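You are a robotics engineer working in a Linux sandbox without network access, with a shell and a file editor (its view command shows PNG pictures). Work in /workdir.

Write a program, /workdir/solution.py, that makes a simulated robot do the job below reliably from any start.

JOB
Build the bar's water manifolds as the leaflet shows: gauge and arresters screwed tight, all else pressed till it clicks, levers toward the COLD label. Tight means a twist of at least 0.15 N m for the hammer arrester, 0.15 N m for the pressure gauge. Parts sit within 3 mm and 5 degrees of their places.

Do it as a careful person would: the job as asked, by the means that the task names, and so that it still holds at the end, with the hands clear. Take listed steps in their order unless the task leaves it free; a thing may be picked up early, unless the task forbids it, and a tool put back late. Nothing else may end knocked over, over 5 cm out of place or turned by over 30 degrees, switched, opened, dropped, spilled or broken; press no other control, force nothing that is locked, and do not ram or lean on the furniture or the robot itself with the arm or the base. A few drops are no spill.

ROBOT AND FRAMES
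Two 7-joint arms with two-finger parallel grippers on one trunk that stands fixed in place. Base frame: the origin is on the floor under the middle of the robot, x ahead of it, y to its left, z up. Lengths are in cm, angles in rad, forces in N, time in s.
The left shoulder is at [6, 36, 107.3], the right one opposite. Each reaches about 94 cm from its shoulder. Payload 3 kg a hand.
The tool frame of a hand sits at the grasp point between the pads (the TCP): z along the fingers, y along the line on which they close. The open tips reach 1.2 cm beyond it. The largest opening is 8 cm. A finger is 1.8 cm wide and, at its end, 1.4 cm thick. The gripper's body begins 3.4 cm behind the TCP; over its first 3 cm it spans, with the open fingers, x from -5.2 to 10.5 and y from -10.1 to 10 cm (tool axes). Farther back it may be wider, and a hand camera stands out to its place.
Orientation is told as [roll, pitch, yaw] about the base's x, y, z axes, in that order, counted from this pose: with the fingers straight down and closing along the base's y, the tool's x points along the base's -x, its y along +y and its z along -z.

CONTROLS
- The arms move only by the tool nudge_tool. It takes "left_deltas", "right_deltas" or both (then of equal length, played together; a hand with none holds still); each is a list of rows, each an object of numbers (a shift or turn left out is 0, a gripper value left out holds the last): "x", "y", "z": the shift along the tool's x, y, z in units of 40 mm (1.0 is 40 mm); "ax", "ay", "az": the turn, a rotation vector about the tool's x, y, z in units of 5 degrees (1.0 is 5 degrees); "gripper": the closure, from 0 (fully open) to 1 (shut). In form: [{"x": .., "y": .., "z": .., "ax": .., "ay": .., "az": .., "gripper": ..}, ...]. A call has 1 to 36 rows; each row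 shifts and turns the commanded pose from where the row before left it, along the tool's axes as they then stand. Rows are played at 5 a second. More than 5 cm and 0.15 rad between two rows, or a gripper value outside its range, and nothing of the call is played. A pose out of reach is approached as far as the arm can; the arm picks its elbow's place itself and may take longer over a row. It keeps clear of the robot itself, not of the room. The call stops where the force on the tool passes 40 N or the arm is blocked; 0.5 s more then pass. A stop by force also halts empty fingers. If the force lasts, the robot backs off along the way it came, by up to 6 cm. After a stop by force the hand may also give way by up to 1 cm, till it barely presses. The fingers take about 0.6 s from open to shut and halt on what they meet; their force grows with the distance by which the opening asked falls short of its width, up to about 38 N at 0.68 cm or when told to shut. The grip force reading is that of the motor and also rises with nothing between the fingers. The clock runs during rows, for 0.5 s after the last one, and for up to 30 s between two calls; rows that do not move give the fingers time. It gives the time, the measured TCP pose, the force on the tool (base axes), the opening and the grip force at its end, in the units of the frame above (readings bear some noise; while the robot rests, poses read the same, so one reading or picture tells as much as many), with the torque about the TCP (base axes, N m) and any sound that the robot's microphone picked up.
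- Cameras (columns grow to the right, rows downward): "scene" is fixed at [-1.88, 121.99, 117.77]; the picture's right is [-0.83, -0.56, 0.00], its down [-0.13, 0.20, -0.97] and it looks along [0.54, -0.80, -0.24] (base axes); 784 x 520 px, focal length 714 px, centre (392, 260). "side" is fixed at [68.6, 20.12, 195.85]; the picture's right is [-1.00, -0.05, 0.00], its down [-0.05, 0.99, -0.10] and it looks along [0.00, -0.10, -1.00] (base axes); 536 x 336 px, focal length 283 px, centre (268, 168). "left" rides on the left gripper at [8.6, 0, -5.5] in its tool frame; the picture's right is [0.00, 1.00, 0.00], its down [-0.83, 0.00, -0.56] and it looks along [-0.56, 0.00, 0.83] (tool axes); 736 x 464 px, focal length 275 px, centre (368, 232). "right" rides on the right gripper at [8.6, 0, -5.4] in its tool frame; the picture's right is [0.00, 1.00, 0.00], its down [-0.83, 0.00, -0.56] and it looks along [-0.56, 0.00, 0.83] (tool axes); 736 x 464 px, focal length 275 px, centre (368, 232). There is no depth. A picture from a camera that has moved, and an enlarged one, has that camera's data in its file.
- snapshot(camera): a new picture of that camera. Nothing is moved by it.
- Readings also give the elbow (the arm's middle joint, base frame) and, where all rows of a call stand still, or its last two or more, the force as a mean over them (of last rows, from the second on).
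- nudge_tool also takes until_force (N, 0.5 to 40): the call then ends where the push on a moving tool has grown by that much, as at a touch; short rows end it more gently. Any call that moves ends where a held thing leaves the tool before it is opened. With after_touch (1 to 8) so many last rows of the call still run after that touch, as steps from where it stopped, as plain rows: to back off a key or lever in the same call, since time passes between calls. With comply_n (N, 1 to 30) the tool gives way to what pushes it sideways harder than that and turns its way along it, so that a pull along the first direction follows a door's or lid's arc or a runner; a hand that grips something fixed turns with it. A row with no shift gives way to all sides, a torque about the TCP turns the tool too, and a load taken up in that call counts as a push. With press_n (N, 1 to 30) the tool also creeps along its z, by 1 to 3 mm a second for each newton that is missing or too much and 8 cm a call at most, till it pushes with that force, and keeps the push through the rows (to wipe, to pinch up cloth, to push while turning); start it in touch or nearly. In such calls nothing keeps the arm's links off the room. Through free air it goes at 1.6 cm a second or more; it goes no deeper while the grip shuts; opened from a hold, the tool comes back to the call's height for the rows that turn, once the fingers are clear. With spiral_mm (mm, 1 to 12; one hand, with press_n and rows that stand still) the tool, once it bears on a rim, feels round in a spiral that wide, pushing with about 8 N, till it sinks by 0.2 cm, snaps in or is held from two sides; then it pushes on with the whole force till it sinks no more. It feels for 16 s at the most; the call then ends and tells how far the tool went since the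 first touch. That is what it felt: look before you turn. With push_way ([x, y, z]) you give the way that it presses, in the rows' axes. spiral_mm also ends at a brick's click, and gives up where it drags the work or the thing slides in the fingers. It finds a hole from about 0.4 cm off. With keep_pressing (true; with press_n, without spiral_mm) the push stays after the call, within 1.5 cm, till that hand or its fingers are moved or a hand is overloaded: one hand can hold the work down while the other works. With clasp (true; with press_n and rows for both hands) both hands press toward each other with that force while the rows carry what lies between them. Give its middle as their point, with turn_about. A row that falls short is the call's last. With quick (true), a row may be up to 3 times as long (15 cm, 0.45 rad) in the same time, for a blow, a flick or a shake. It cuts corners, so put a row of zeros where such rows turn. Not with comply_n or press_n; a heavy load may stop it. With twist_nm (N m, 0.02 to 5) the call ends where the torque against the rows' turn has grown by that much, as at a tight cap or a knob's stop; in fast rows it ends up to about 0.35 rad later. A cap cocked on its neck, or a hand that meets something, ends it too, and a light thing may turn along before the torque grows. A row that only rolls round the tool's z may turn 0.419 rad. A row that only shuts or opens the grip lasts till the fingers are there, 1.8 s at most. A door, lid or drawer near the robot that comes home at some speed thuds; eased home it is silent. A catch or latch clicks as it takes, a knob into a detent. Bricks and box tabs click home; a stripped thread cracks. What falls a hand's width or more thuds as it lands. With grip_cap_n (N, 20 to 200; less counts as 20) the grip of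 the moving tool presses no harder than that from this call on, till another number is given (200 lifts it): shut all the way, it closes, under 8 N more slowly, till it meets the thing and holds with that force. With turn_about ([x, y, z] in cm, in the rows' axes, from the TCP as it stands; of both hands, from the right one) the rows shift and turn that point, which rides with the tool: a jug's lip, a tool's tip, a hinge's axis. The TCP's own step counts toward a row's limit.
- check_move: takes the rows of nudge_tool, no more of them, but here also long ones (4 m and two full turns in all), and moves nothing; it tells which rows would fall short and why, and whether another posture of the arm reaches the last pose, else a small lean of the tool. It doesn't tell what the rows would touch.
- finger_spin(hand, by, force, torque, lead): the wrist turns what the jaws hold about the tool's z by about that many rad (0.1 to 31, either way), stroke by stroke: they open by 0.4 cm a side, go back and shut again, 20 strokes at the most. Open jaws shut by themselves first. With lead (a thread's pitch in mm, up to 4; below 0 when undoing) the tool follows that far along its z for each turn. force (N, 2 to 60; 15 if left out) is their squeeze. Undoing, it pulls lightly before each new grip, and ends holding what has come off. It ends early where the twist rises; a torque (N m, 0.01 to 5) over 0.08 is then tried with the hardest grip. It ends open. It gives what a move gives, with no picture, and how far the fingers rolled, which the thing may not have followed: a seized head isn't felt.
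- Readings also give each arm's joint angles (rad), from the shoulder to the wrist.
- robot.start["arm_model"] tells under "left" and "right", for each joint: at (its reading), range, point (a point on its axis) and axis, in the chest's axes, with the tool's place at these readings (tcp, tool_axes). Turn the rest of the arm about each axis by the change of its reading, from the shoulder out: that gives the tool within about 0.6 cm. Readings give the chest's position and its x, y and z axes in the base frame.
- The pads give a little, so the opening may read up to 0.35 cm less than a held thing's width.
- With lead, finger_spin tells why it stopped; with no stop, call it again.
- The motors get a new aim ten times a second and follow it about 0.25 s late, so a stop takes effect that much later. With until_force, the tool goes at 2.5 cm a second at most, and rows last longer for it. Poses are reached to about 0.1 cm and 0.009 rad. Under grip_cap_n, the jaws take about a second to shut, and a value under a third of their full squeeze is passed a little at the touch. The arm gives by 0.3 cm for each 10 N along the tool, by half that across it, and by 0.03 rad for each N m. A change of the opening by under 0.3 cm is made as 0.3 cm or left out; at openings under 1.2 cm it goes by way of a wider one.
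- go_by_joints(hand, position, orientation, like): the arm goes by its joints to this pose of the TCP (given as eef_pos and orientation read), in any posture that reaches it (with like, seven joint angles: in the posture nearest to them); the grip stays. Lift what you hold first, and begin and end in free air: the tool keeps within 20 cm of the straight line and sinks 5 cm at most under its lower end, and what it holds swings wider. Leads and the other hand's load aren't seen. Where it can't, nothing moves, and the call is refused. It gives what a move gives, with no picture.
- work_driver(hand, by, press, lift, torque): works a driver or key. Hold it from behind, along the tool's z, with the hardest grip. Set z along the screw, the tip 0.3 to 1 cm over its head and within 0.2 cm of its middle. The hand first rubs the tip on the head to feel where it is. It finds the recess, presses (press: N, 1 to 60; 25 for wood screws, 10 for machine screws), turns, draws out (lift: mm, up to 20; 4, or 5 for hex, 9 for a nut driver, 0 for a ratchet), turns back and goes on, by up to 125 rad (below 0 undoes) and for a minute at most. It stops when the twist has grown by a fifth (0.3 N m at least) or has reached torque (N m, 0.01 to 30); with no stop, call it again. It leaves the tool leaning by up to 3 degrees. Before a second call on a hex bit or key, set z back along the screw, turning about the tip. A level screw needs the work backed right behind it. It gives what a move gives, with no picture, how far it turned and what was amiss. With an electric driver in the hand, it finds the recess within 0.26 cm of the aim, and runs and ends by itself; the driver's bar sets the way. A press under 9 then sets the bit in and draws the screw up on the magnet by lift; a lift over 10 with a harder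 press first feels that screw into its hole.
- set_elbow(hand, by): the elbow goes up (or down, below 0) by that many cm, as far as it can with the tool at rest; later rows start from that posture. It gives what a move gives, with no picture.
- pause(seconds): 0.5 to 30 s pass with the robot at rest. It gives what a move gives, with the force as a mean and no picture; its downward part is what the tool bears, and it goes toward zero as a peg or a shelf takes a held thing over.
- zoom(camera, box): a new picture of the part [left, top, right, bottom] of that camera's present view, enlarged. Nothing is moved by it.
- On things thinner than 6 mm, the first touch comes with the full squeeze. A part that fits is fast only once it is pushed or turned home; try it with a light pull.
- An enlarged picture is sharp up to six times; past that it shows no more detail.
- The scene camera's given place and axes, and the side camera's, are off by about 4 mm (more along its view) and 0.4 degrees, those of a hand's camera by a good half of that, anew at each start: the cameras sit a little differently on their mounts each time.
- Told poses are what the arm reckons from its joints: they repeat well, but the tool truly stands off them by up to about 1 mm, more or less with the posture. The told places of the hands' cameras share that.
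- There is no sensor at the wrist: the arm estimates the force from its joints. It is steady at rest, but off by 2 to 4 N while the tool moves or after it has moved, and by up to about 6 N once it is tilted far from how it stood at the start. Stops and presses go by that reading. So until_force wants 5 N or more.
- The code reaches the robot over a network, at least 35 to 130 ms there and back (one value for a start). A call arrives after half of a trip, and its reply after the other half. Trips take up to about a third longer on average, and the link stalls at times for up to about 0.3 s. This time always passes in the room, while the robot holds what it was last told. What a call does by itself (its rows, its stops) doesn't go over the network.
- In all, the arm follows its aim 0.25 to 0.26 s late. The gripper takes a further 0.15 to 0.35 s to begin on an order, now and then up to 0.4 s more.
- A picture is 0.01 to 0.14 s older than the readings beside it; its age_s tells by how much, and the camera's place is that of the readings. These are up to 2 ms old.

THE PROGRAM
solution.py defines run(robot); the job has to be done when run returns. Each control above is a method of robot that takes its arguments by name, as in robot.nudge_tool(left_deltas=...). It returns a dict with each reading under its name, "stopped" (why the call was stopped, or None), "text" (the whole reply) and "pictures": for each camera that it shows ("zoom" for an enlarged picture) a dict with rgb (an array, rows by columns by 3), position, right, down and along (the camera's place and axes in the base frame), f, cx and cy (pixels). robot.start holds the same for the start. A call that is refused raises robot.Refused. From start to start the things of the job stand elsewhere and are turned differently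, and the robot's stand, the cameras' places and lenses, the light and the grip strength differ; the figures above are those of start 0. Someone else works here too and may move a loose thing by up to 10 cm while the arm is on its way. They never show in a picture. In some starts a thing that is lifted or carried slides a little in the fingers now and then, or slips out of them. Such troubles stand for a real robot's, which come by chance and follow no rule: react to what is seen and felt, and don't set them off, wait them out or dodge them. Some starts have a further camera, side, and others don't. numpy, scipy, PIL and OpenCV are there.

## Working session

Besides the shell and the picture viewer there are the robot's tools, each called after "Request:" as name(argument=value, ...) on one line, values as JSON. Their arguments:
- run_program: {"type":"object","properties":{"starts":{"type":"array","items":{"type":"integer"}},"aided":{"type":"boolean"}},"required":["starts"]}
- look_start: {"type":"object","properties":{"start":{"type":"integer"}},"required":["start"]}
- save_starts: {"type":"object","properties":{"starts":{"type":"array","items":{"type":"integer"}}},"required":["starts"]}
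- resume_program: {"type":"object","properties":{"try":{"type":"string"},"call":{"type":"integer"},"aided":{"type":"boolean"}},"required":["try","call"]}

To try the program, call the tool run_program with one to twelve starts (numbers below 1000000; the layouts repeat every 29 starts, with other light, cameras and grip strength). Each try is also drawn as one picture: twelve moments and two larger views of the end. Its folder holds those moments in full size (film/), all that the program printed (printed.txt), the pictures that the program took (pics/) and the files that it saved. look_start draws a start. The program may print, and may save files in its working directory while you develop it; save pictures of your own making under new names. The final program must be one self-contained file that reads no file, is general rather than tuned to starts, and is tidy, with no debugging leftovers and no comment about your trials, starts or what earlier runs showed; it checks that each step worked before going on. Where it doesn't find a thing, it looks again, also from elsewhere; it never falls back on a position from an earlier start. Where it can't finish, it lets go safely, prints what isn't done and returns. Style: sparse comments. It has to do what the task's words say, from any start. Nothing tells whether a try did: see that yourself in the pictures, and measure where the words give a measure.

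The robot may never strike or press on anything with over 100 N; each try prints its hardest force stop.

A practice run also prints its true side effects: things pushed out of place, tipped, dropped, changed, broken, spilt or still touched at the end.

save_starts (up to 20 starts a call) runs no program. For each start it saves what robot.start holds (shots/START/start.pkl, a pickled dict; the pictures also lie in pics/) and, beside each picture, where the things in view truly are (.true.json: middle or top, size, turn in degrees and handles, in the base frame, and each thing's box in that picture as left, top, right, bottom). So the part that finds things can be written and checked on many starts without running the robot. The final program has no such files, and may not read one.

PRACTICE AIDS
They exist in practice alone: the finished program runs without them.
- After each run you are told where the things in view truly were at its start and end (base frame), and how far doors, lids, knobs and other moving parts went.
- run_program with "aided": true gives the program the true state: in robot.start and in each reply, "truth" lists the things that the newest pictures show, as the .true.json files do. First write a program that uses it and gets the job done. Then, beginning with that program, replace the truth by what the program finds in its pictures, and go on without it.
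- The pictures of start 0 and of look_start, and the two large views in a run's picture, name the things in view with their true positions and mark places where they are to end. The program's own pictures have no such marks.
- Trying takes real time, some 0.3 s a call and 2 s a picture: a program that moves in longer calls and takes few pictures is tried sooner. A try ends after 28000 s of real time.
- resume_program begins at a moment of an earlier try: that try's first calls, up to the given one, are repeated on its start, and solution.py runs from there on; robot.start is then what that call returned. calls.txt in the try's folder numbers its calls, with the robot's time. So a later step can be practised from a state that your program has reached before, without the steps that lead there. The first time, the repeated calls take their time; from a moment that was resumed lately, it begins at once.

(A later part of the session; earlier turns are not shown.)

```bash
cd /workdir && cat src/a_geo.py src/b_arm.py src/c_fit.py src/d_parts.py
```

```text
from collections import namedtuple
from contextlib import suppress
from copy import copy
from functools import lru_cache
from itertools import islice, product

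import cv2
import numpy as np
from scipy import ndimage
from scipy.spatial.transform import Rotation

X, Y, Z = np.eye(3)
DOWN = np.diag([-1.0, 1.0, -1.0])
DEG = np.pi / 180


def unit(v):
    return v / np.linalg.norm(v, axis=-1, keepdims=True)


def rot(v):
    return cv2.Rodrigues(np.asarray(v, float))[0]


def rotvec(R):
    return Rotation.from_matrix(R).as_rotvec()


def pose(p=(0, 0, 0), R=None):
    T = np.eye(4)
    T[:3, 3] = p
    if R is not None:
        T[:3, :3] = R
    return T


def turn(v):
    return pose(R=rot(v))


def flat(x, y, z, yaw):
    return pose((x, y, z), rot(Z * yaw))


def inv(T):
    return pose(-T[:3, :3].T @ T[:3, 3], T[:3, :3].T)


def apply(T, P):
    return np.asarray(P, float) @ T[:3, :3].T + T[:3, 3]


def apply_each(poses, P):
    return P @ poses[:, :3, :3].transpose(0, 2, 1) + poses[:, None, :3, 3]


def shifted(T, v):
    return pose(T[:3, 3] + v, T[:3, :3])


def nudged(T, x):
    """T shifted by x[:3] and turned about its own origin by x[3:], both in the parent's axes."""
    return pose(T[:3, 3] + x[:3], rot(x[3:6]) @ T[:3, :3])


def gap(A, B):
    return np.linalg.norm(A[:3, 3] - B[:3, 3]), np.linalg.norm(rotvec(A[:3, :3].T @ B[:3, :3]))


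def near(A, B, distance, angle):
    return np.all(np.less(gap(A, B), (distance, angle * DEG)))


def between(A, B, s):
    return nudged(A, s * np.r_[B[:3, 3] - A[:3, 3], rotvec(B[:3, :3] @ A[:3, :3].T)])


def wrap(a):
    return (a + np.pi) % (2 * np.pi) - np.pi


def heading(v):
    return np.arctan2(v[1], v[0])


class Solid:
    """A convex solid lofted through rings of points."""

    def __init__(self, rings, paint, at=np.eye(4)):
        self.rings = rings = apply(at, np.array(rings, float))
        m, k = rings.shape[:2]
        self.paint, self.v = paint, rings.reshape(-1, 3)
        self.centre = self.v.mean(0)
        self.radius = np.linalg.norm(self.v - self.centre, axis=1).max()
        i, j = np.divmod(np.arange((m - 1) * k), k)
        nxt = i * k + (j + 1) % k
        corners = np.vstack([np.c_[i * k + j, nxt, nxt + k], [0, k // 3, 2 * k // 3],
                             np.array([0, k // 3, 2 * k // 3]) + (m - 1) * k])
        a, b, c = self.v[corners.T]
        n = unit(np.cross(b - a, c - a))
        self.n = n * np.sign(((a - self.centre) * n).sum(1))[:, None]
        self.d = (self.n * a).sum(1)
        along = np.c_[i * k + j, i * k + j + k, i * k + j, i * k + (j - 1) % k]
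        i, j = np.divmod(np.arange(m * k), k)
        sides = (m - 1) * k
        around = np.c_[i * k + j, i * k + (j + 1) % k, np.where(i == 0, sides, (i - 1) * k + j),
                       np.where(i == m - 1, sides + 1, i * k + j)]
        self.edges = np.vstack([along, around])
        self.sharp = np.r_[np.full(len(along), k <= 8), np.ones(len(around), bool)]

    def hit(self, origin, rays):
        out = np.full(len(rays), np.inf)
        to = self.centre - origin
        near = np.flatnonzero(to @ to - (rays @ to) ** 2 < self.radius ** 2)
        if len(near):
            slope = rays[near] @ self.n.T
            t = (self.d - self.n @ origin) / np.where(slope == 0, 1e-12, slope)
            enter = np.where(slope < 0, t, -np.inf).max(1)
            leave = np.where(slope >= 0, t, np.inf).min(1)
            out[near] = np.where((enter < leave) & (enter > 0), enter, np.inf)
        return out


def lathe(profile, paint, at=np.eye(4), sides=32):
    a = np.arange(sides) * 2 * np.pi / sides
    return Solid([np.c_[r * np.cos(a), r * np.sin(a), np.full(sides, z)] for r, z in profile], paint, at)


def block(profile, paint, at=np.eye(4)):
    return Solid([[(x, y, z), (-x, y, z), (-x, -y, z), (x, -y, z)] for x, y, z in profile], paint, at)


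def box(lo, hi, paint):
    (x, y, z), mid = (np.array(hi) - lo) / 2, (np.array(hi) + lo) / 2
    return block([(x, y, -z), (x, y, z)], paint, pose(mid))
LIMITS = np.array([[-2.862, 2.862], [-1.728, 1.728], [-2.862, 2.862], [0.105, 3.037], [-2.862, 2.862],
                   [-0.576, 3.124], [-3.648, 2.077]])
UPPER, FORE, HAND = np.array([8.25, 0, 31.6]), np.array([-8.25, 0, 38.4]), np.array([-8.8, 0, 20.7])
ROLLS = np.arange(LIMITS[6, 0] + 0.15, LIMITS[6, 1] - 0.15, 0.05)


def dot(a, b):
    return (a * b).sum(-1)


def postures(tools, shoulder, side):
    """The best posture for each tool pose: its cost (inf if out of reach), joints, and ball centres along the arm."""
    mirror = np.array([1, -side, 1.0])
    R = tools[:, :3, :3] * mirror * mirror[:, None]
    c, s = np.cos(ROLLS)[:, None], np.sin(ROLLS)[:, None]
    x, y, z3 = R[:, None, :, 0], R[:, None, :, 1], R[:, None, :, 2]
    x3, y3 = c * x - s * y, s * x + c * y
    wrist = ((tools[:, :3, 3] - shoulder) * mirror)[:, None] - HAND[0] * x3 - HAND[2] * z3
    d = np.linalg.norm(wrist, axis=-1)
    a, b = np.linalg.norm(UPPER), np.linalg.norm(FORE)
    bend = np.arccos(np.clip((d * d - a * a - b * b) / (2 * a * b), -1, 1))
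    q4 = bend + np.arctan2(UPPER[0], UPPER[2]) - np.arctan2(FORE[0], FORE[2])
    along = (FORE[2] + UPPER[0] * np.sin(q4) + UPPER[2] * np.cos(q4)) / d
    u = wrist / d[..., None]
    ux, uz = dot(u, x3), dot(u, z3)
    ratio = along / np.hypot(ux, uz)
    q6 = wrap(np.arctan2(-ux, uz) - np.arccos(np.clip(ratio, -1, 1)))
    z2 = np.cos(q6)[..., None] * z3 - np.sin(q6)[..., None] * x3
    y2 = unit(np.cross(u, z2) + 1e-9)
    x2 = np.cross(y2, z2)
    q5 = np.arctan2(-dot(y3, x2), dot(y3, y2))
    c, s = np.cos(q4)[..., None], np.sin(q4)[..., None]
    x1, z1 = c * x2 + s * z2, c * z2 - s * x2
    flip = np.where(z1[..., 0] - x1[..., 2] < 0, -1, 1)
    q1, q2 = np.arctan2(flip * z1[..., 1], flip * z1[..., 0]), flip * np.arccos(np.clip(z1[..., 2], -1, 1))
    q3 = np.arctan2(flip * y2[..., 2], -flip * x1[..., 2])
    q = np.stack([q1, q2, q3, q4, q5, q6, ROLLS + 0 * q1], -1)
    room = np.minimum(q - LIMITS[:, 0], LIMITS[:, 1] - q)
    cost = (np.maximum(0, 0.45 - room) ** 2).sum(-1) * 12 + 2.5 * y2[..., 2] ** 2 + 0.3 * q5 ** 2
    cost = cost + 0.25 * np.maximum(0, d - 67.5) ** 2
    cost[(room.min(-1) < 0.08) | (d > 71.3) | (np.abs(ratio) > 1) | (x2[..., 2] > 0.3)] = np.inf
    i = np.arange(len(tools)), cost.argmin(1)
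    wrist, z2, y3, x3, z3 = wrist[i], z2[i], y3[i], x3[i], z3[:, 0]
    balls = [wrist + k * y3 for k in (-7, 0, 7)] + [wrist - 12 * z2 + k * y3 for k in (-5, 5)]
    balls += [wrist - k * z2 for k in (22, 30, 38)] + [wrist + HAND[0] * x3 + k * z3 for k in (-3, 3)]
    return cost[i], q[i], np.stack(balls, 1) * mirror + shoulder
WOOD, COPPER, BRASS, RED, BLUE, BLACK, WHITE, DARK, HIDDEN = range(9)
# log(R/G), log(G/B) and log brightness of each paint
TINT = np.array([[0.22, 0.32, 0], [0.7, 0.7, 0], [0.27, 1.05, 0], [1.35, 0.15, 0], [-0.55, -0.8, 0],
                 [0.1, 0.1, -1.5], [0.04, 0.08, 0.7], [0.4, 0.3, -1.3], [0, 0, 0]])


def likeness(tint):
    """How much each pixel looks like each paint, judged against the bench's wood, and whether it looks like that."""
    some = tint[::6, ::6].reshape(-1, 3)
    wood = some[(np.abs(some - (0.2, 0.33, 5.2)) < (0.15, 0.18, 0.7)).all(1)]
    a, b, light = np.moveaxis(tint - np.median(np.vstack([wood, [(0.2, 0.33, 5.2)] * 50]), 0).astype(np.float32), 2, 0)
    shade, warm = np.clip(-0.5 - light, 0, 1), a + 0.3 * np.maximum(light, -0.65)
    rules = ([warm - 0.22, b - 0.3 * a + 0.5 * shade, 0.3 + a - b],
             [np.maximum(b - a - 0.27, np.min([a - 0.33, b - 0.7 * a, -0.14 - 0.2 * light], 0))],
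             [warm - 0.38, 0.3 * a - b - 0.2 * shade], [-0.48 - b],
             [-0.12 - 0.3 * light, -0.06 - b, b + 0.48, 0.25 - a], [0.5 + 0.4 * light, -0.1 - b, b + 0.48, 0.03 - a])
    like = [np.clip(128 + 1500 * np.min(rule, 0), 0, 255).astype(np.uint8) for rule in rules]
    return np.array([255 - np.max(like, 0), *like]), np.abs(a) + 0.3 * np.abs(light) + 0.3 * np.abs(b) < 0.22


class View:
    """A picture with its camera's pose (x right, y down, z along) and the solids that hide parts of it."""

    def __init__(self, picture, mount=np.eye(4), hiders=()):
        axes = Rotation.from_matrix(np.c_[picture["right"], picture["down"], picture["along"]])
        self.told = pose(picture["position"], axes.as_matrix())
        self.T, self.f, self.hiders = self.told @ mount, picture["f"], list(hiders)
        self.c = np.array([picture["cx"], picture["cy"]]) - 0.5
        self.rgb = cv2.GaussianBlur(np.asarray(picture["rgb"], np.float32), (0, 0), 0.7)
        self.size = np.array(self.rgb.shape[1::-1])
        log = np.log(self.rgb + 10)
        self.tint = np.dstack([log[..., 0] - log[..., 1], log[..., 1] - log[..., 2], log.max(2)])
        self.like, self.wood = likeness(self.tint)

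    def project(self, P, T=None):
        T = self.T if T is None else T
        Q = (P - T[:3, 3]) @ T[:3, :3]
        depth = np.maximum(Q[..., 2], 1e-3)
        return self.c + self.f * Q[..., :2] / depth[..., None], depth

    def rays(self, uv):
        return unit(np.c_[(uv - self.c) / self.f, np.ones(len(uv))]) @ self.T[:3, :3].T

    def inside(self, uv, margin=0):
        return ((uv >= margin) & (uv < self.size - 1 - margin)).all(-1)


def sample(image, uv):
    uv = np.asarray(uv, np.float32)
    return cv2.remap(image, uv[..., 0], uv[..., 1], cv2.INTER_LINEAR, borderMode=cv2.BORDER_REPLICATE)


def cast(scene, origin, rays):
    """Distance and paint of the first solid on each ray; scene is a list of (solids, pose)."""
    depth, paint = np.full(len(rays), np.inf), np.full(len(rays), WOOD)
    for solids, T in scene:
        o, local = (origin - T[:3, 3]) @ T[:3, :3], rays @ T[:3, :3]
        for solid in solids:
            t = solid.hit(o, local)
            closer = t < depth
            depth[closer], paint[closer] = t[closer], solid.paint
    return depth, paint


def outline(solids, T, view, others=(), spacing=5.0):
    """Points on the visible borders between paints: (point, normal in the picture, paint behind, paint ahead)."""
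    eye, ends = apply(inv(T), view.T[:3, 3]), []
    for s in solids:
        if s.paint != HIDDEN:
            front = s.n @ eye > s.d
            a, b = front[s.edges[:, 2]], front[s.edges[:, 3]]
            ends.append(s.v[s.edges[(a != b) | (s.sharp & a & b), :2]])
    ends = np.vstack(ends)
    uv, depth = view.project(apply(T, ends))
    length = np.linalg.norm(uv[:, 1] - uv[:, 0], axis=1) * (depth.min(1) > 1)
    total = np.r_[0, np.cumsum(np.minimum(length, 2500))]
    at = np.arange(spacing / 2, total[-1], spacing)
    i = np.searchsorted(total, at, "right") - 1
    s = ((at - total[i]) / (total[i + 1] - total[i]))[:, None]
    P = ends[i, 0] * (1 - s) + ends[i, 1] * s
    normal = unit(uv[i, 1] - uv[i, 0])[:, ::-1] * [1, -1]
    px, depth = view.project(apply(T, P))
    keep = view.inside(px, 4)
    P, normal, px, depth = P[keep], normal[keep], px[keep], depth[keep]
    step = normal * np.maximum(0.6, 0.03 * view.f / depth)[:, None]
    scene = [(solids, T), *others, *view.hiders]
    reach, paint = cast(scene, view.T[:3, 3], view.rays(np.vstack([px - step, px + step])))
    reach, paint = reach.reshape(2, -1), paint.reshape(2, -1)
    own = np.linalg.norm(apply(T, P) - view.T[:3, 3], axis=1)
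    keep = (paint[0] != paint[1]) & (paint.max(0) != HIDDEN) & (np.abs(reach.min(0) - own) < 0.9)
    return P[keep], normal[keep], paint[0, keep], paint[1, keep]


def match(solids, T, view, reach, others=()):
    """Seeks each outline point's border in the picture, up to reach cm away."""
    P, normal, behind, ahead = outline(solids, T, view, others)
    if not len(P):
        return P, normal, np.zeros((0, 2)), np.zeros(0), np.zeros(0)
    px, depth = view.project(apply(T, P))
    span = int(np.clip(reach * view.f / np.median(depth), 2, 80))
    k = int(np.clip(0.06 * view.f / np.median(depth), 2, 4))
    t = np.arange(-span - k - 1, span + k + 2)
    line = px[:, None] + t[:, None] * normal[:, None]
    change = TINT[behind] - TINT[ahead]
    change[:, :2] *= np.where(change[:, 2:] == 0, 1, 1.5)
    profile = np.einsum("ntc,nc->nt", sample(view.tint, line), change) / (change ** 2).sum(1)[:, None]
    kernel = np.r_[np.ones(k), 0, -np.ones(k)] / k
    drop = ndimage.correlate1d(profile, kernel, axis=1, mode="nearest")
    score = np.where(np.abs(t) <= span, np.minimum(drop, 0.6 + 0.2 * drop) * (1 - 0.35 * (t / span) ** 2), -9)
    best, n = score.argmax(1), np.arange(len(P))
    strength = np.clip((drop[n, best] - 0.1) / 0.3, 0, 1)
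    strength *= drop[n, best] >= np.maximum(drop[n, best - 1], drop[n, best + 1]) - 0.02
    rgb = sample(view.rgb, line)
    contrast = unit(rgb[n, best - 2] - rgb[n, best + 2] + 1e-3)
    around = best[:, None] + np.arange(-2, 3)
    slope = np.einsum("ntc,nc->nt", rgb[n[:, None], around - 1] - rgb[n[:, None], around + 1], contrast)
    slope = np.maximum(slope - 0.4 * slope.max(1, keepdims=True), 0) + 1e-6
    offset = (slope * t[around]).sum(1) / slope.sum(1)
    return P, normal, px + offset[:, None] * normal, strength, 0.02 + 0.3 * depth / view.f


def misfit(found, T, view, camera=None):
    """How far (cm) each matched border lies off the model's."""
    P, normal, target = found[:3]
    px, depth = view.project(apply(T, P), camera)
    return ((px - target) * normal).sum(1) * depth / view.f


def solve(residual, weight, x, sigma, scale, rounds=4):
    """Robust least squares with a Gaussian prior (sigma) about zero."""
    for _ in range(rounds):
        r = residual(x)
        J = np.array([(residual(x + d) - r) / 1e-4 for d in np.eye(len(x)) * 1e-4]).T
        w = weight / (1 + (r / scale) ** 2) ** 2
        x = x - np.linalg.solve(J.T @ (w[:, None] * J) + np.diag(sigma ** -2.0), J.T @ (w * r) + x / sigma ** 2)
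    return x


def weights(found):
    return np.concatenate([f[3] * min(1, 60 / (len(f[3]) + 1)) / f[4] ** 2 for f in found])


def fit(solids, T0, views, sigma, reach, others, move):
    """Fits a pose to the pictures. Gives the pose, the share of the outline found there, and its point count."""
    x, sigma = np.zeros(len(sigma)), np.array(sigma, float)
    for r in [r for r in (2.0, 1.2, 0.8, 0.5) if r <= reach] + [0.3, 0.15, 0.15]:
        found = [match(solids, move(T0, x), v, r, others) for v in views]
        w = weights(found)
        if len(w) < 8:
            return T0, 0.0, 0

        def residual(x):
            T = move(T0, x)
            return np.concatenate([misfit(f, T, v) for f, v in zip(found, views)])

        x = solve(residual, w, x, sigma, r * 0.6)
    strength, error = (np.concatenate([f[i] for f in found]) for i in (3, 4))
    return move(T0, x), float(np.mean(np.minimum(1, 2 * strength) * (np.abs(residual(x)) < 3 * error))), len(w)
BENCH = 74.0
ALONG_X, ALONG_Y = turn(Y * np.pi / 2), turn(-X * np.pi / 2)


def valve_solids(paint):
    return [lathe([(1.24, -1), (1.24, 1)], BRASS), lathe([(1.2, -2.25), (1.2, 2.25)], BRASS),
            lathe([(1.26, 2.25), (1.26, 3.05)], paint), lathe([(1.26, -3.05), (1.26, -2.25)], paint),
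            lathe([(0.85, -3.055), (0.85, 3.055)], DARK), lathe([(0.46, 1), (0.46, 1.8)], BRASS, ALONG_Y, 16),
            block([(0.4, 1.6, 1.8), (0.5, 1.7, 1.95), (0.5, 1.7, 2.35), (0.4, 1.6, 2.5)], paint, ALONG_Y)]


def manifold_solids(paint, start, clamps, nipples):
    pipe, end = pose(Z * 2.15) @ ALONG_X, 15.13
    solids = [lathe([(1.42, start + 0.5), (1.42, end - 0.5)], COPPER, pipe),
              lathe([(1.27, start), (1.52, start + 0.25), (1.52, start + 1.2)], COPPER, pipe),
              lathe([(1.52, end - 1.2), (1.52, end - 0.25), (1.27, end)], COPPER, pipe)]
    solids += [block([(0.9, 1.8, 0), (0.9, 1.8, 3.65), (0.7, 1.6, 3.85)], paint, pose(X * x)) for x in clamps]
    solids += [lathe([(0.79, 2.15), (0.79, 6.45), (0.67, 6.6)], COPPER, pose(X * x)) for x in OUTLETS]
    for x in nipples:
        solids += [lathe([(1.1, 3.3), (1.1, 4.41), (0.95, 4.56)], BRASS, flat(x, 0, 0, np.pi / 2), 6),
                   lathe([(0.6, 4.56), (0.6, 5.5), (0.48, 5.9)], BRASS, pose(X * x), 16)]
    return solids


def board_solids():
    solids = [box((-18, -8.5, 0), (18, 8.5, 1.8), WOOD), box((-2.5, -8.15, 1.8), (2.5, -6.35, 1.83), BLUE),
              box((-15.5, 2.9, 1.8), (-10.5, 5.1, 1.83), RED)]
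    for paint, x, y in SOCKETS:
        for s in (-1, 1):
            for a, b, at in ((0.2, 2.26, (x + s * 1.16, y, 0)), (1.36, 0.2, (x, y + s * 2.06, 0))):
                solids.append(block([(a, b, 1.8), (a, b, 2.38), (a - 0.12, b - 0.12, 2.5)], paint, pose(at)))
    return solids


def stub_solids(paint, at=np.eye(4)):
    return [lathe([(0.78, 0), (0.78, 7.1)], paint, at), lathe([(0.9, 7.1), (0.9, 8.2), (0.7, 8.4)], BLACK, at)]


OUTLETS = (-5.5, 0, 5.5)
SOCKETS = (BLUE, -8.8, -4), (BLUE, 8.8, -4), (RED, -2.75, 4), (RED, 8.8, 4)
HOLES = [(BLUE if (i + j) % 2 else RED, pose((6 * i - 6, 6 * j - 3, 0.8))) for i in range(3) for j in range(2)]
RACK = box((-9, -5.5, 0), (9, 5.5, 3), WOOD)
SOLIDS = {
    "board": board_solids(),
    "leaflet": [box((0, -21, 0), (0.1, 21, 30), WHITE), box((0.05, -23, -2), (0.15, 23, 30), WOOD)],
    "rack": [RACK],
    "full rack": [RACK] + [s for paint, at in HOLES for s in stub_solids(paint, at)],
    "cold manifold": manifold_solids(BLUE, -15.13, (-8.8, 8.8), (-12.2, 12.2)),
    "hot manifold": manifold_solids(RED, -8.57, (-2.75, 8.8), (12.2,)),
    "cold valve": valve_solids(BLUE),
    "hot valve": valve_solids(RED),
    "cold stub": stub_solids(BLUE),
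    "hot stub": stub_solids(RED),
    "arrester": [lathe([(0.9, 1.5), (1.26, 2.0), (1.26, 7.6), (1.15, 8.0), (0.8, 8.2)], COPPER),
                 lathe([(1.37, 1.4), (1.37, 1.455)], DARK, sides=6), lathe([(1.38, 0), (1.38, 1.45)], BRASS, sides=6),
                 lathe([(0.7, -0.005), (0.7, 1)], HIDDEN, sides=16)],
    "gauge": [lathe([(1.3, 0), (1.3, 1.5)], HIDDEN, sides=16),
              lathe([(2.1, 1.5), (2.3, 1.7), (2.3, 3.52), (2.15, 3.72)], BLACK), lathe([(2.05, 3.6), (2.05, 3.74)], WHITE)],
}
# The ways in which each can rest on a level surface; for parts, upright comes first.
RESTS = {
    "leaflet": [pose(Z * 0.8) @ turn(Y * 30 * DEG)],
    "board": [np.eye(4)],
    "rack": [np.eye(4)],
    "manifold": [np.eye(4)] + [pose(Z * 1.8) @ turn(X * s * np.pi / 2) for s in (1, -1)],
    "valve": [pose(Z * 3.05), *(pose(Z * 1.25) @ turn(-X * 14 * DEG) @ turn(Y * s * np.pi / 2) for s in (1, -1)),
              pose(Z * 3.05) @ turn(Y * np.pi)],
    "stub": [np.eye(4), pose(Z * 0.87) @ ALONG_X],
    "arrester": [np.eye(4), pose(Z * 1.28) @ ALONG_X],
    "gauge": [np.eye(4), pose(Z * 2.3) @ ALONG_X, pose(Z * 3.74) @ turn(X * np.pi)],
}
ROUND = ("stub", "arrester", "gauge")
ROWS = {"cold": -4, "hot": 4}
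SEATS = {"arrester": [pose((12.2, y, 6.4)) for y in ROWS.values()], "gauge": [pose((-12.2, -4, 6.4))]}
for row, y in ROWS.items():
    SEATS[row + " manifold"] = [pose((0, y, 1.8))]
    SEATS[row + " valve"] = [flat(x, y, 9.45, np.pi) for x in OUTLETS]
    SEATS[row + " stub"] = [pose((x, y, 10.4)) for x in OUTLETS]


def finger_solids(width):
    def ring(z, x, inner, outer):
        return [(x, inner, z), (-x, inner, z), (-x, outer, z), (x, outer, z)]

    rings = ((ring(1.35, 1.05, -0.2, 1.3), ring(-0.8, 1.05, -0.2, 1.7)),
             (ring(-0.8, 1.05, 0, 1.7), ring(-2.4, 1.2, 0.4, 2.9)),
             (ring(-2.4, 1.2, 0.1, 2.9), ring(-4.4, 1.2, -0.1, 2.9)))
    return [Solid(r, HIDDEN, turn(Z * a) @ pose(Y * width / 2)) for r in rings for a in (0, np.pi)] + [PALM]


PALM = box((-1.9, -10.2, -5), (1.9, 10.2, -3.4), HIDDEN)
```

```bash
cd /workdir && cat src/e_find.py src/f_robot.py
```

```text
def scan(solids, T, pitch, ways):
    """The points and paints that parallel rays meet on the solids from each of these ways."""
    points, paints = [], []
    for way in unit(np.array(ways, float)):
        frame = rot(unit(np.cross(Z, way + (1e-6, 0, 0))) * np.arccos(way[2]))
        corners = apply(T, np.vstack([s.v for s in solids])) @ frame
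        lo, hi = corners.min(0), corners.max(0)
        ticks = [np.linspace(a + 0.02, b - 0.02, int((b - a) / pitch) + 2) for a, b in zip(lo[:2], hi[:2])]
        eye = frame @ ((lo + hi) / 2 + 3000 * Z)
        rays = unit(np.stack(np.meshgrid(*ticks, hi[2]), -1).reshape(-1, 3) @ frame.T - eye)
        depth, paint = cast([(solids, T)], eye, rays)
        points.append(eye + rays[depth < np.inf] * depth[depth < np.inf, None])
        paints.append(paint[depth < np.inf])
    return np.vstack(points), np.concatenate(paints)


def choose(points, paints, most, first=COPPER):
    order = np.random.default_rng(0).permutation(len(points))
    chosen = np.concatenate([order[paints[order] == p][:most] for p in range(first, DARK)])
    return points[chosen], paints[chosen]


@lru_cache
def surface(kind):
    points, paints = scan(SOLIDS[kind], np.eye(4), 0.25, [X, -X, Y, -Y, Z, -Z])
    return points, choose(points, paints, 90)[0]


class Thing:
    def __init__(self, kind, T=np.eye(4)):
        self.kind, self.family, self.solids, self.T = kind, kind.split()[-1], SOLIDS[kind], T
        self.cloud, self.probes = surface(kind)

    def at(self, T):
        other = copy(self)
        other.T = T
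        return other

    def add(self, part, seat):
        self.solids = self.solids + [Solid(s.rings, s.paint, seat) for s in part.solids]
        self.cloud = np.vstack([self.cloud, apply(seat, part.cloud)])
        self.probes = np.vstack([self.probes, apply(seat, part.probes[::3])])

    def middle(self):
        return apply(self.T, self.cloud.mean(0))


def scene_of(things):
    return [(t.solids, t.T) for t in things]


def on_bench(T, x):
    return nudged(T, np.array([x[0], x[1], 0, 0, 0, x[2]]))


class Evidence:
    """For level grids above the bench: how much the pictures agree that each cell bears a paint."""

    def __init__(self, views, lo, hi, cell):
        self.lo, self.cell, self.views, self.levels = np.array(lo), cell, views, {}
        self.shape = np.ceil((hi - self.lo) / cell).astype(int)
        self.open = [np.ones(v.size[::-1], np.uint8) for v in views]
        for view, mask in zip(views, self.open):
            for solids, T in view.hiders:
                for s in solids:
                    cv2.fillConvexPoly(mask, cv2.convexHull(view.project(apply(T, s.v))[0].astype(np.int32)), 0)

    def blend(self, images, z):
        cells = np.moveaxis(np.indices(self.shape), 0, 2) * self.cell + self.lo
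        cells, total, count = np.dstack([cells, np.full(self.shape, z)]).astype(np.float32), 0.012, 0.1
        for view, mask, image in zip(self.views, self.open, images):
            uv, depth = view.project(cells)
            weight = sample(mask, uv) * view.inside(uv) * np.clip(depth, 0, 1) * (30 / np.maximum(depth, 30)) ** 2
            total, count = total + weight * sample(image, uv) / 255, count + weight
        return (total / count).astype(np.float32)

    def layer(self, paint, z):
        if (paint, z) not in self.levels:
            self.levels[paint, z] = self.blend([view.like[paint] for view in self.views], z)
        return self.levels[paint, z]

    def bare_bench(self):
        wood = self.blend([view.wood * np.uint8(255) for view in self.views], BENCH) > 0.55
        return np.argwhere(ndimage.binary_opening(wood, np.ones((12, 12)))) * self.cell + self.lo

    def poses(self, thing, rest):
        """The likeliest (score, pose) of a thing that rests this way."""
        if thing.kind == "leaflet":
            points, paints = scan(thing.solids, rest, self.cell, [Z])
            low = points[:, 2] < BENCH + 3
            points, paints = choose(points[low], paints[low], 200, WOOD)
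        else:
            ways = [Z] + [2 * Z + d for d in (X, -X, Y, -Y)]
            points, paints = choose(*scan(thing.solids, rest, self.cell, ways), 32)
        middle = np.r_[(points.min(0) + points.max(0))[:2] / 2, 0]
        points = points - middle
        radius = np.linalg.norm(points[:, :2], axis=1).max()
        pad, (rows, columns) = int(radius / self.cell) + 2, self.shape
        keys = list(zip(paints, np.round((points[:, 2] - 0.2) / self.cell) * self.cell))
        layers = {key: np.pad(self.layer(*key), pad) for key in set(keys)}
        yaws = np.linspace(0, 2 * np.pi, int(np.clip(4 * radius / self.cell, 4, 150)), endpoint=False)
        yaws = yaws[np.cos(yaws) > 0.6] if thing.kind == "leaflet" else yaws
        best, best_yaw = np.zeros(self.shape, np.float32), np.zeros(self.shape)
        for yaw in yaws:
            sums = {paint: np.zeros_like(best) for paint in set(paints)}
            for key, (i, j, _) in zip(keys, np.round(points @ rot(Z * yaw).T / self.cell).astype(int) + pad):
                sums[key[0]] += layers[key][i:i + rows, j:j + columns]
            score = np.prod([total / np.sum(paints == paint) + 0.05 for paint, total in sums.items()], 0)
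            best_yaw[score > best] = yaw
            best = np.maximum(best, score)
        best = best ** (1 / len(sums))
        peaks = np.argwhere((best == ndimage.maximum_filter(best, 7)) & (best > 0.22))
        peaks = sorted(map(tuple, peaks), key=lambda p: -best[p])[:16]
        return [(best[p], flat(*self.lo + np.array(p) * self.cell, 0, best_yaw[p]) @ pose(-middle) @ rest) for p in peaks]


def agreement(thing, views, others):
    """How well the pictures show the thing's paints where it should be seen, and how much of it is in view."""
    points = apply(thing.T, thing.probes)
    total, count = np.zeros(8), np.zeros(8)
    for view in views:
        uv = view.project(points)[0]
        uv = uv[view.inside(uv)]
        if len(uv):
            rays, eye = view.rays(uv), view.T[:3, 3]
            depth, paint = cast(scene_of([thing]), eye, rays)
            shown = (depth < cast(scene_of(others) + view.hiders, eye, rays)[0]) & (paint < DARK) & (paint > WOOD)
            u, v = np.round(uv[shown]).astype(int).T
            weight = np.minimum(1, 30 / depth[shown]) ** 2
            total += np.bincount(paint[shown], weight * view.like[paint[shown], v, u] / 255, 8)
            count += np.bincount(paint[shown], weight, 8)
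    weight = np.minimum(count, 30)
    return weight @ (total / (count + 1e-9)) / (weight.sum() + 1e-9), count.sum() / len(points)


def lever_turn(valve, views, others):
    """How far a valve has to be turned about its axis for the lever to be where the pictures show it."""
    angles, paint = wrap(np.arange(36) * 10 * DEG), valve.solids[-1].paint
    lever = np.array(list(product((-0.3, 0, 0.3), (1.95, 2.35), np.linspace(-1.5, 1.5, 9))))
    points = apply_each(np.array([valve.T @ turn(Z * a) for a in angles]), lever)
    scene, gain = [(valve.solids[:-2], valve.T), *scene_of(others)], 0
    for view in views:
        uv, rays = view.project(points)[0], (points - view.T[:3, 3]).reshape(-1, 3)
        depth, behind = cast(scene + view.hiders, view.T[:3, 3], unit(rays))
        shown = ((np.linalg.norm(rays, axis=1) < depth) & (behind != paint)).reshape(36, -1) & view.inside(uv)
        gain = gain + np.mean(shown * (sample(view.like[paint], uv) / 255 - 0.4), 1) / len(views)
    gain = ndimage.gaussian_filter1d(gain, 1, mode="wrap")
    return angles[gain.argmax()] if gain.max() > gain[0] + 0.12 else 0


def overlaps(thing, others):
    for other in others:
        points = apply(inv(other.T) @ thing.T, thing.probes)
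        if np.mean(np.any([(points @ s.n.T < s.d + 0.2).all(1) for s in other.solids], 0)) > 0.15:
            return True
    return False


def fit_thing(thing, views, others, sigma, reach, move):
    """Like fit, with the arrester's nut tried in several turns."""
    found = []
    for spin in np.arange(4 if thing.kind == "arrester" else 1) * 15 * DEG:
        T, share, count = fit(thing.solids, thing.T @ turn(Z * spin), views, sigma, reach, scene_of(others), move)
        found.append((T @ turn(-Z * spin), share, count))
    return max(found, key=lambda f: f[1])


def settle(thing, views, others, sigma=(1, 1, 0.2), move=on_bench):
    """The thing shifted to where the pictures show it, and a score that is over 1 where it clearly stands."""
    T, quality, _ = fit_thing(thing, views, others, sigma, 0.8, move)
    likely, seen = agreement(thing.at(T), views, others)
    return thing.at(T), (likely + quality / 2) * (seen > 0.12)


def search(thing, evidence, others, rests, count=1):
    """Up to count things like this one that the pictures show clear of the others, each with its score."""
    guesses = sorted((g for rest in rests for g in evidence.poses(thing, rest)), key=lambda g: -g[0])
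    guesses = (thing.at(T) for _, T in guesses if not overlaps(thing.at(T), others))
    found = [settle(guess, evidence.views, others) for guess in islice(guesses, count + 3)
             if agreement(guess, evidence.views, others)[0] > 0.25]
    kept = []
    for guess, score in sorted(found, key=lambda f: -f[1]):
        if not overlaps(guess, [t for t, _ in kept]):
            kept.append((guess, score))
    return kept[:count]


@lru_cache
def aspects(kind):
    """Directions all round a part, and from each some points in sight with their paints and weights."""
    z = np.linspace(-0.99, 0.99, 120)
    ways = np.c_[np.sqrt(1 - z * z) * np.cos(2.4 * np.arange(120)), np.sqrt(1 - z * z) * np.sin(2.4 * np.arange(120)), z]
    table, rng = [], np.random.default_rng(0)
    for way in ways:
        points, paints = scan(SOLIDS[kind], np.eye(4), 0.3, [way])
        share = (paints < DARK) / np.sqrt(np.bincount(paints)[paints])
        i = np.searchsorted(np.cumsum(share), (np.arange(48) + rng.random(48)) / 48 * share.sum())
        table.append((points[i], paints[i], share.sum() / 48))
    points, paints, weight = map(np.array, zip(*table))
    return ways, points, paints, weight / weight.mean() / 48


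class Surprise:
    """Where a picture shows paints that the known things on the bench do not account for."""

    def __init__(self, view, others, on_the_bench):
        self.view, eye, like = view, view.T[:3, 3], view.like[:, ::2, ::2] / np.float32(255)
        rays = view.rays(np.indices(like.shape[:0:-1]).T.reshape(-1, 2) * 2)
        depth, paint = cast(scene_of(others) + view.hiders, eye, rays)
        bench = on_the_bench(eye + rays * ((BENCH - eye[2]) / np.minimum(rays[:, 2:], -0.01)))
        paint = np.where((depth < np.inf) | bench, paint, HIDDEN).reshape(like.shape[1:])
        self.depth = depth.reshape(paint.shape)
        expected = [ndimage.maximum_filter(np.isin(paint, (p, WHITE, HIDDEN)), 5) for p in range(len(like))]
        self.gain = like * ~np.array(expected) - 0.5 * (1 - like)

    def at(self, points, paints):
        uv, depth = self.view.project(points)
        shown = self.view.inside(uv)
        u, v = np.moveaxis(uv * shown[..., None] / 2 + 0.5, -1, 0).astype(int)
        shown &= np.linalg.norm(points - self.view.T[:3, 3], axis=-1) < self.depth[v, u]
        return shown * self.gain[paints, v, u] * np.minimum(1, 30 / depth) ** 2

    def support(self, kind, poses):
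        ways, points, paints, weight = aspects(kind)
        i = (np.einsum("ni,nij->nj", self.view.T[:3, 3] - poses[:, :3, 3], poses[:, :3, :3]) @ ways.T).argmax(1)
        return self.at(apply_each(poses, points[i]), paints[i]).sum(1) * weight[i]


def hunt(thing, surprises, others, lo, hi):
    """Poses of any kind (tilted, on top of other things) in which the part may lie, each with its score."""
    def jolted(poses, pivots, shift, angle):
        R = Rotation.from_rotvec(rng.normal(size=(len(poses), 3)) * angle).as_matrix()
        out, at = poses.copy(), apply_each(poses, pivots[:, None])[:, 0]
        out[:, :3, :3] = R @ poses[:, :3, :3]
        out[:, :3, 3] += at - apply_each(out, pivots[:, None])[:, 0] + rng.normal(size=at.shape) * shift
        return out

    def support(poses):
        sunk = np.maximum(0, BENCH - 0.3 - apply_each(poses, thing.probes[::8])[..., 2].min(1))
        return sum(s.support(thing.kind, poses) for s in surprises) - sunk

    rng, (_, points, paints, _) = np.random.default_rng(len(surprises)), aspects(thing.kind)
    cells = np.mgrid[lo[0]:hi[0]:0.8, lo[1]:hi[1]:0.8, BENCH + 0.8:BENCH + 15:0.8].reshape(3, -1).T
    seeds = {p: cells[np.argsort(-sum(s.at(cells, p) for s in surprises))[:400]] for p in np.unique(paints)}
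    k = rng.integers(paints.size, size=8000)
    pivots, rests = points.reshape(-1, 3)[k], RESTS[thing.family]
    poses = np.array([turn(Z * yaw) @ rests[i % len(rests)] for i, yaw in enumerate(rng.random(len(k)) * 2 * np.pi)])
    poses[:, :3, 3] += [seeds[p][rng.integers(400)] for p in paints.flat[k]] - apply_each(poses, pivots[:, None])[:, 0]
    poses = jolted(poses, pivots, 0.3, rng.random((len(k), 1)) ** 2)
    reach = np.ptp(thing.cloud, axis=0).max()
    for size, count in zip(np.geomspace(1.2, 0.1, 20), np.geomspace(200, 20, 20).astype(int)):
        poses = poses[np.argsort(-support(poses))[:count]]
        tried = np.repeat(poses, 24, 0)
        tried = jolted(tried, rng.choice(thing.probes, len(tried)), size * rng.random((len(tried), 1)) * 0.6,
                       size * np.where(rng.random((len(tried), 1)) < 0.8, 2 / reach, 0.8))
        tried[::24] = poses
        poses = tried.reshape(count, 24, 4, 4)[np.arange(count), support(tried).reshape(count, 24).argmax(1)]
    scores, kept = support(poses), []
    for i in np.argsort(-scores):
        if scores[i] > max(0.2, 0.6 * scores.max()) and not any(near(poses[i], T, 1, 25) for T in kept):
            kept.append(poses[i])
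    views = [s.view for s in surprises]
    return [settle(thing.at(T), views, others, (0.5, 0.5, 0.5, 0.15, 0.15, 0.15), nudged) for T in kept[:4]]


def calibrate(views, things):
    """Fits both cameras' true seats (views: a list for each) along with the places of the things that they show."""
    every = [(k, v) for k, own in enumerate(views) for v in own]
    start, x = [t.T for t in things], np.zeros(12 + 3 * len(things))
    sigma = np.r_[np.tile([0.2, 0.2, 0.3, 0.005, 0.005, 0.005], 2), np.tile([1, 1, 0.1], len(things))]

    def unpack(x):
        return [nudged(np.eye(4), m) for m in x[:12].reshape(2, 6)], [on_bench(T, d) for T, d in zip(start, x[12:].reshape(-1, 3))]

    def residual(x):
        mounts, poses = unpack(x)
        cameras = {v: v.told @ mounts[k] for k, v in every}
        return np.concatenate([misfit(f, poses[i], v, cameras[v]) for i, v, f in found])

    for reach in 0.7, 0.35, 0.2:
        found = [(i, v, match(t.solids, t.T, v, reach, scene_of(things[:i] + things[i + 1:])))
                 for i, t in enumerate(things) for _, v in every]
        found = [f for f in found if len(f[2][0]) > 15]
        x = solve(residual, weights([f for _, _, f in found]), x, sigma, reach * 0.5, 3)
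        mounts, poses = unpack(x)
        for k, v in every:
            v.T = v.told @ mounts[k]
        for thing, T in zip(things, poses):
            thing.T = T
    return mounts
class Trouble(Exception):
    """A step went wrong and can be tried again."""


class Stuck(Trouble):
    """As things seem to stand, no step can be tried."""


def tool(p, yaw=0.0, pitch=0.0, roll=0.0):
    return pose(p, rot(Z * yaw) @ rot(Y * pitch) @ rot(X * roll) @ DOWN)


def steps(way, length, angle):
    """The way's poses after the first, with more put in between so that no step is too long."""
    out = []
    for A, B in zip(way, way[1:]):
        d, a = gap(A, B)
        n = int(max(1, np.ceil(d / length), np.ceil(a / angle)))
        out += [between(A, B, (i + 1) / n) for i in range(n)]
    return out


class Hand:
    def __init__(self, robot, name):
        self.robot, self.name, self.side = robot, name, 1 if name == "left" else -1
        self.shoulder = np.add(robot.start["arm_model"][name]["point"][0], robot.start["chest position"])
        self.mount, self.heard, self.load, self.held, self.girth = np.eye(4), "", None, np.eye(4), 0
        self.read(robot.start)
        self.aim, self.camera = self.pose, inv(self.pose) @ View(robot.start["pictures"][name]).told
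        self.parking = tool((62, 64 * self.side, 107))

    def read(self, reply):
        def get(key):
            return np.array(reply[f"{self.name}_{key}"], float)

        self.pose = pose(get("eef_pos"), Rotation.from_euler("xyz", get("orientation")).as_matrix() @ DOWN)
        self.force, self.torque, self.joints = get("force"), get("torque"), get("joint angles")
        self.width, self.stopped, self.text = float(get("width")), reply["stopped"], reply["text"]
        self.heard += str(reply.get("heard", ""))

    def call(self, control, **arguments):
        try:
            reply = getattr(self.robot, control)(hand=self.name, **arguments)
        except self.robot.Refused as refusal:
            raise Trouble(f"{control} was refused: {refusal}") from refusal
        self.read(reply)
        self.aim = self.pose
        return reply

    def spin(self, by, **options):
        return abs(self.call("finger_spin", by=by, force=25, **options).get("fingers rolled", 0))

    def play(self, rows, **options):
        self.read(self.robot.nudge_tool(**{self.name + "_deltas": rows}, **options))

    def follow(self, way, length=4.5, angle=0.14, width=None, **options):
        """Moves the tool through the poses; tells whether it got through without a stop."""
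        poses = [self.aim] + steps([self.aim, *way], length, angle)
        rows = []
        for A, B in zip(poses, poses[1:]):
            D = inv(A) @ B
            values = np.r_[D[:3, 3] / 4, rotvec(D[:3, :3]) / (5 * DEG)]
            rows.append(dict(zip(("x", "y", "z", "ax", "ay", "az"), values.tolist())))
        if width is not None:
            rows[0]["gripper"] = 1 - width / 8
        for i in range(0, len(rows), 36):
            self.play(rows[i:i + 36], **options)
            self.aim = poses[min(i + 36, len(rows))]
            d, a = gap(self.aim, self.pose)
            self.aim = between(self.aim, self.pose, 1 if self.stopped or d > 0.4 or a > 0.03 else 0.5)
            if self.stopped:
                return False
        return True

    def hold_still(self, rows, **options):
        self.play([{"x": 0.0}] * rows, **options)
        self.aim = self.pose

    def grip(self, width):
        self.play([{"gripper": 1 - width / 8}])
        self.aim = self.pose

    def rise(self, height, length=1.5):
        return self.follow([shifted(self.aim, Z * height)], length)

    def view(self):
        view = View(self.robot.snapshot(camera=self.name)["pictures"][self.name], self.mount)
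        self.aim = self.pose = view.told @ inv(self.camera)
        view.hiders = [(finger_solids(self.width), self.pose)]
        return view
```

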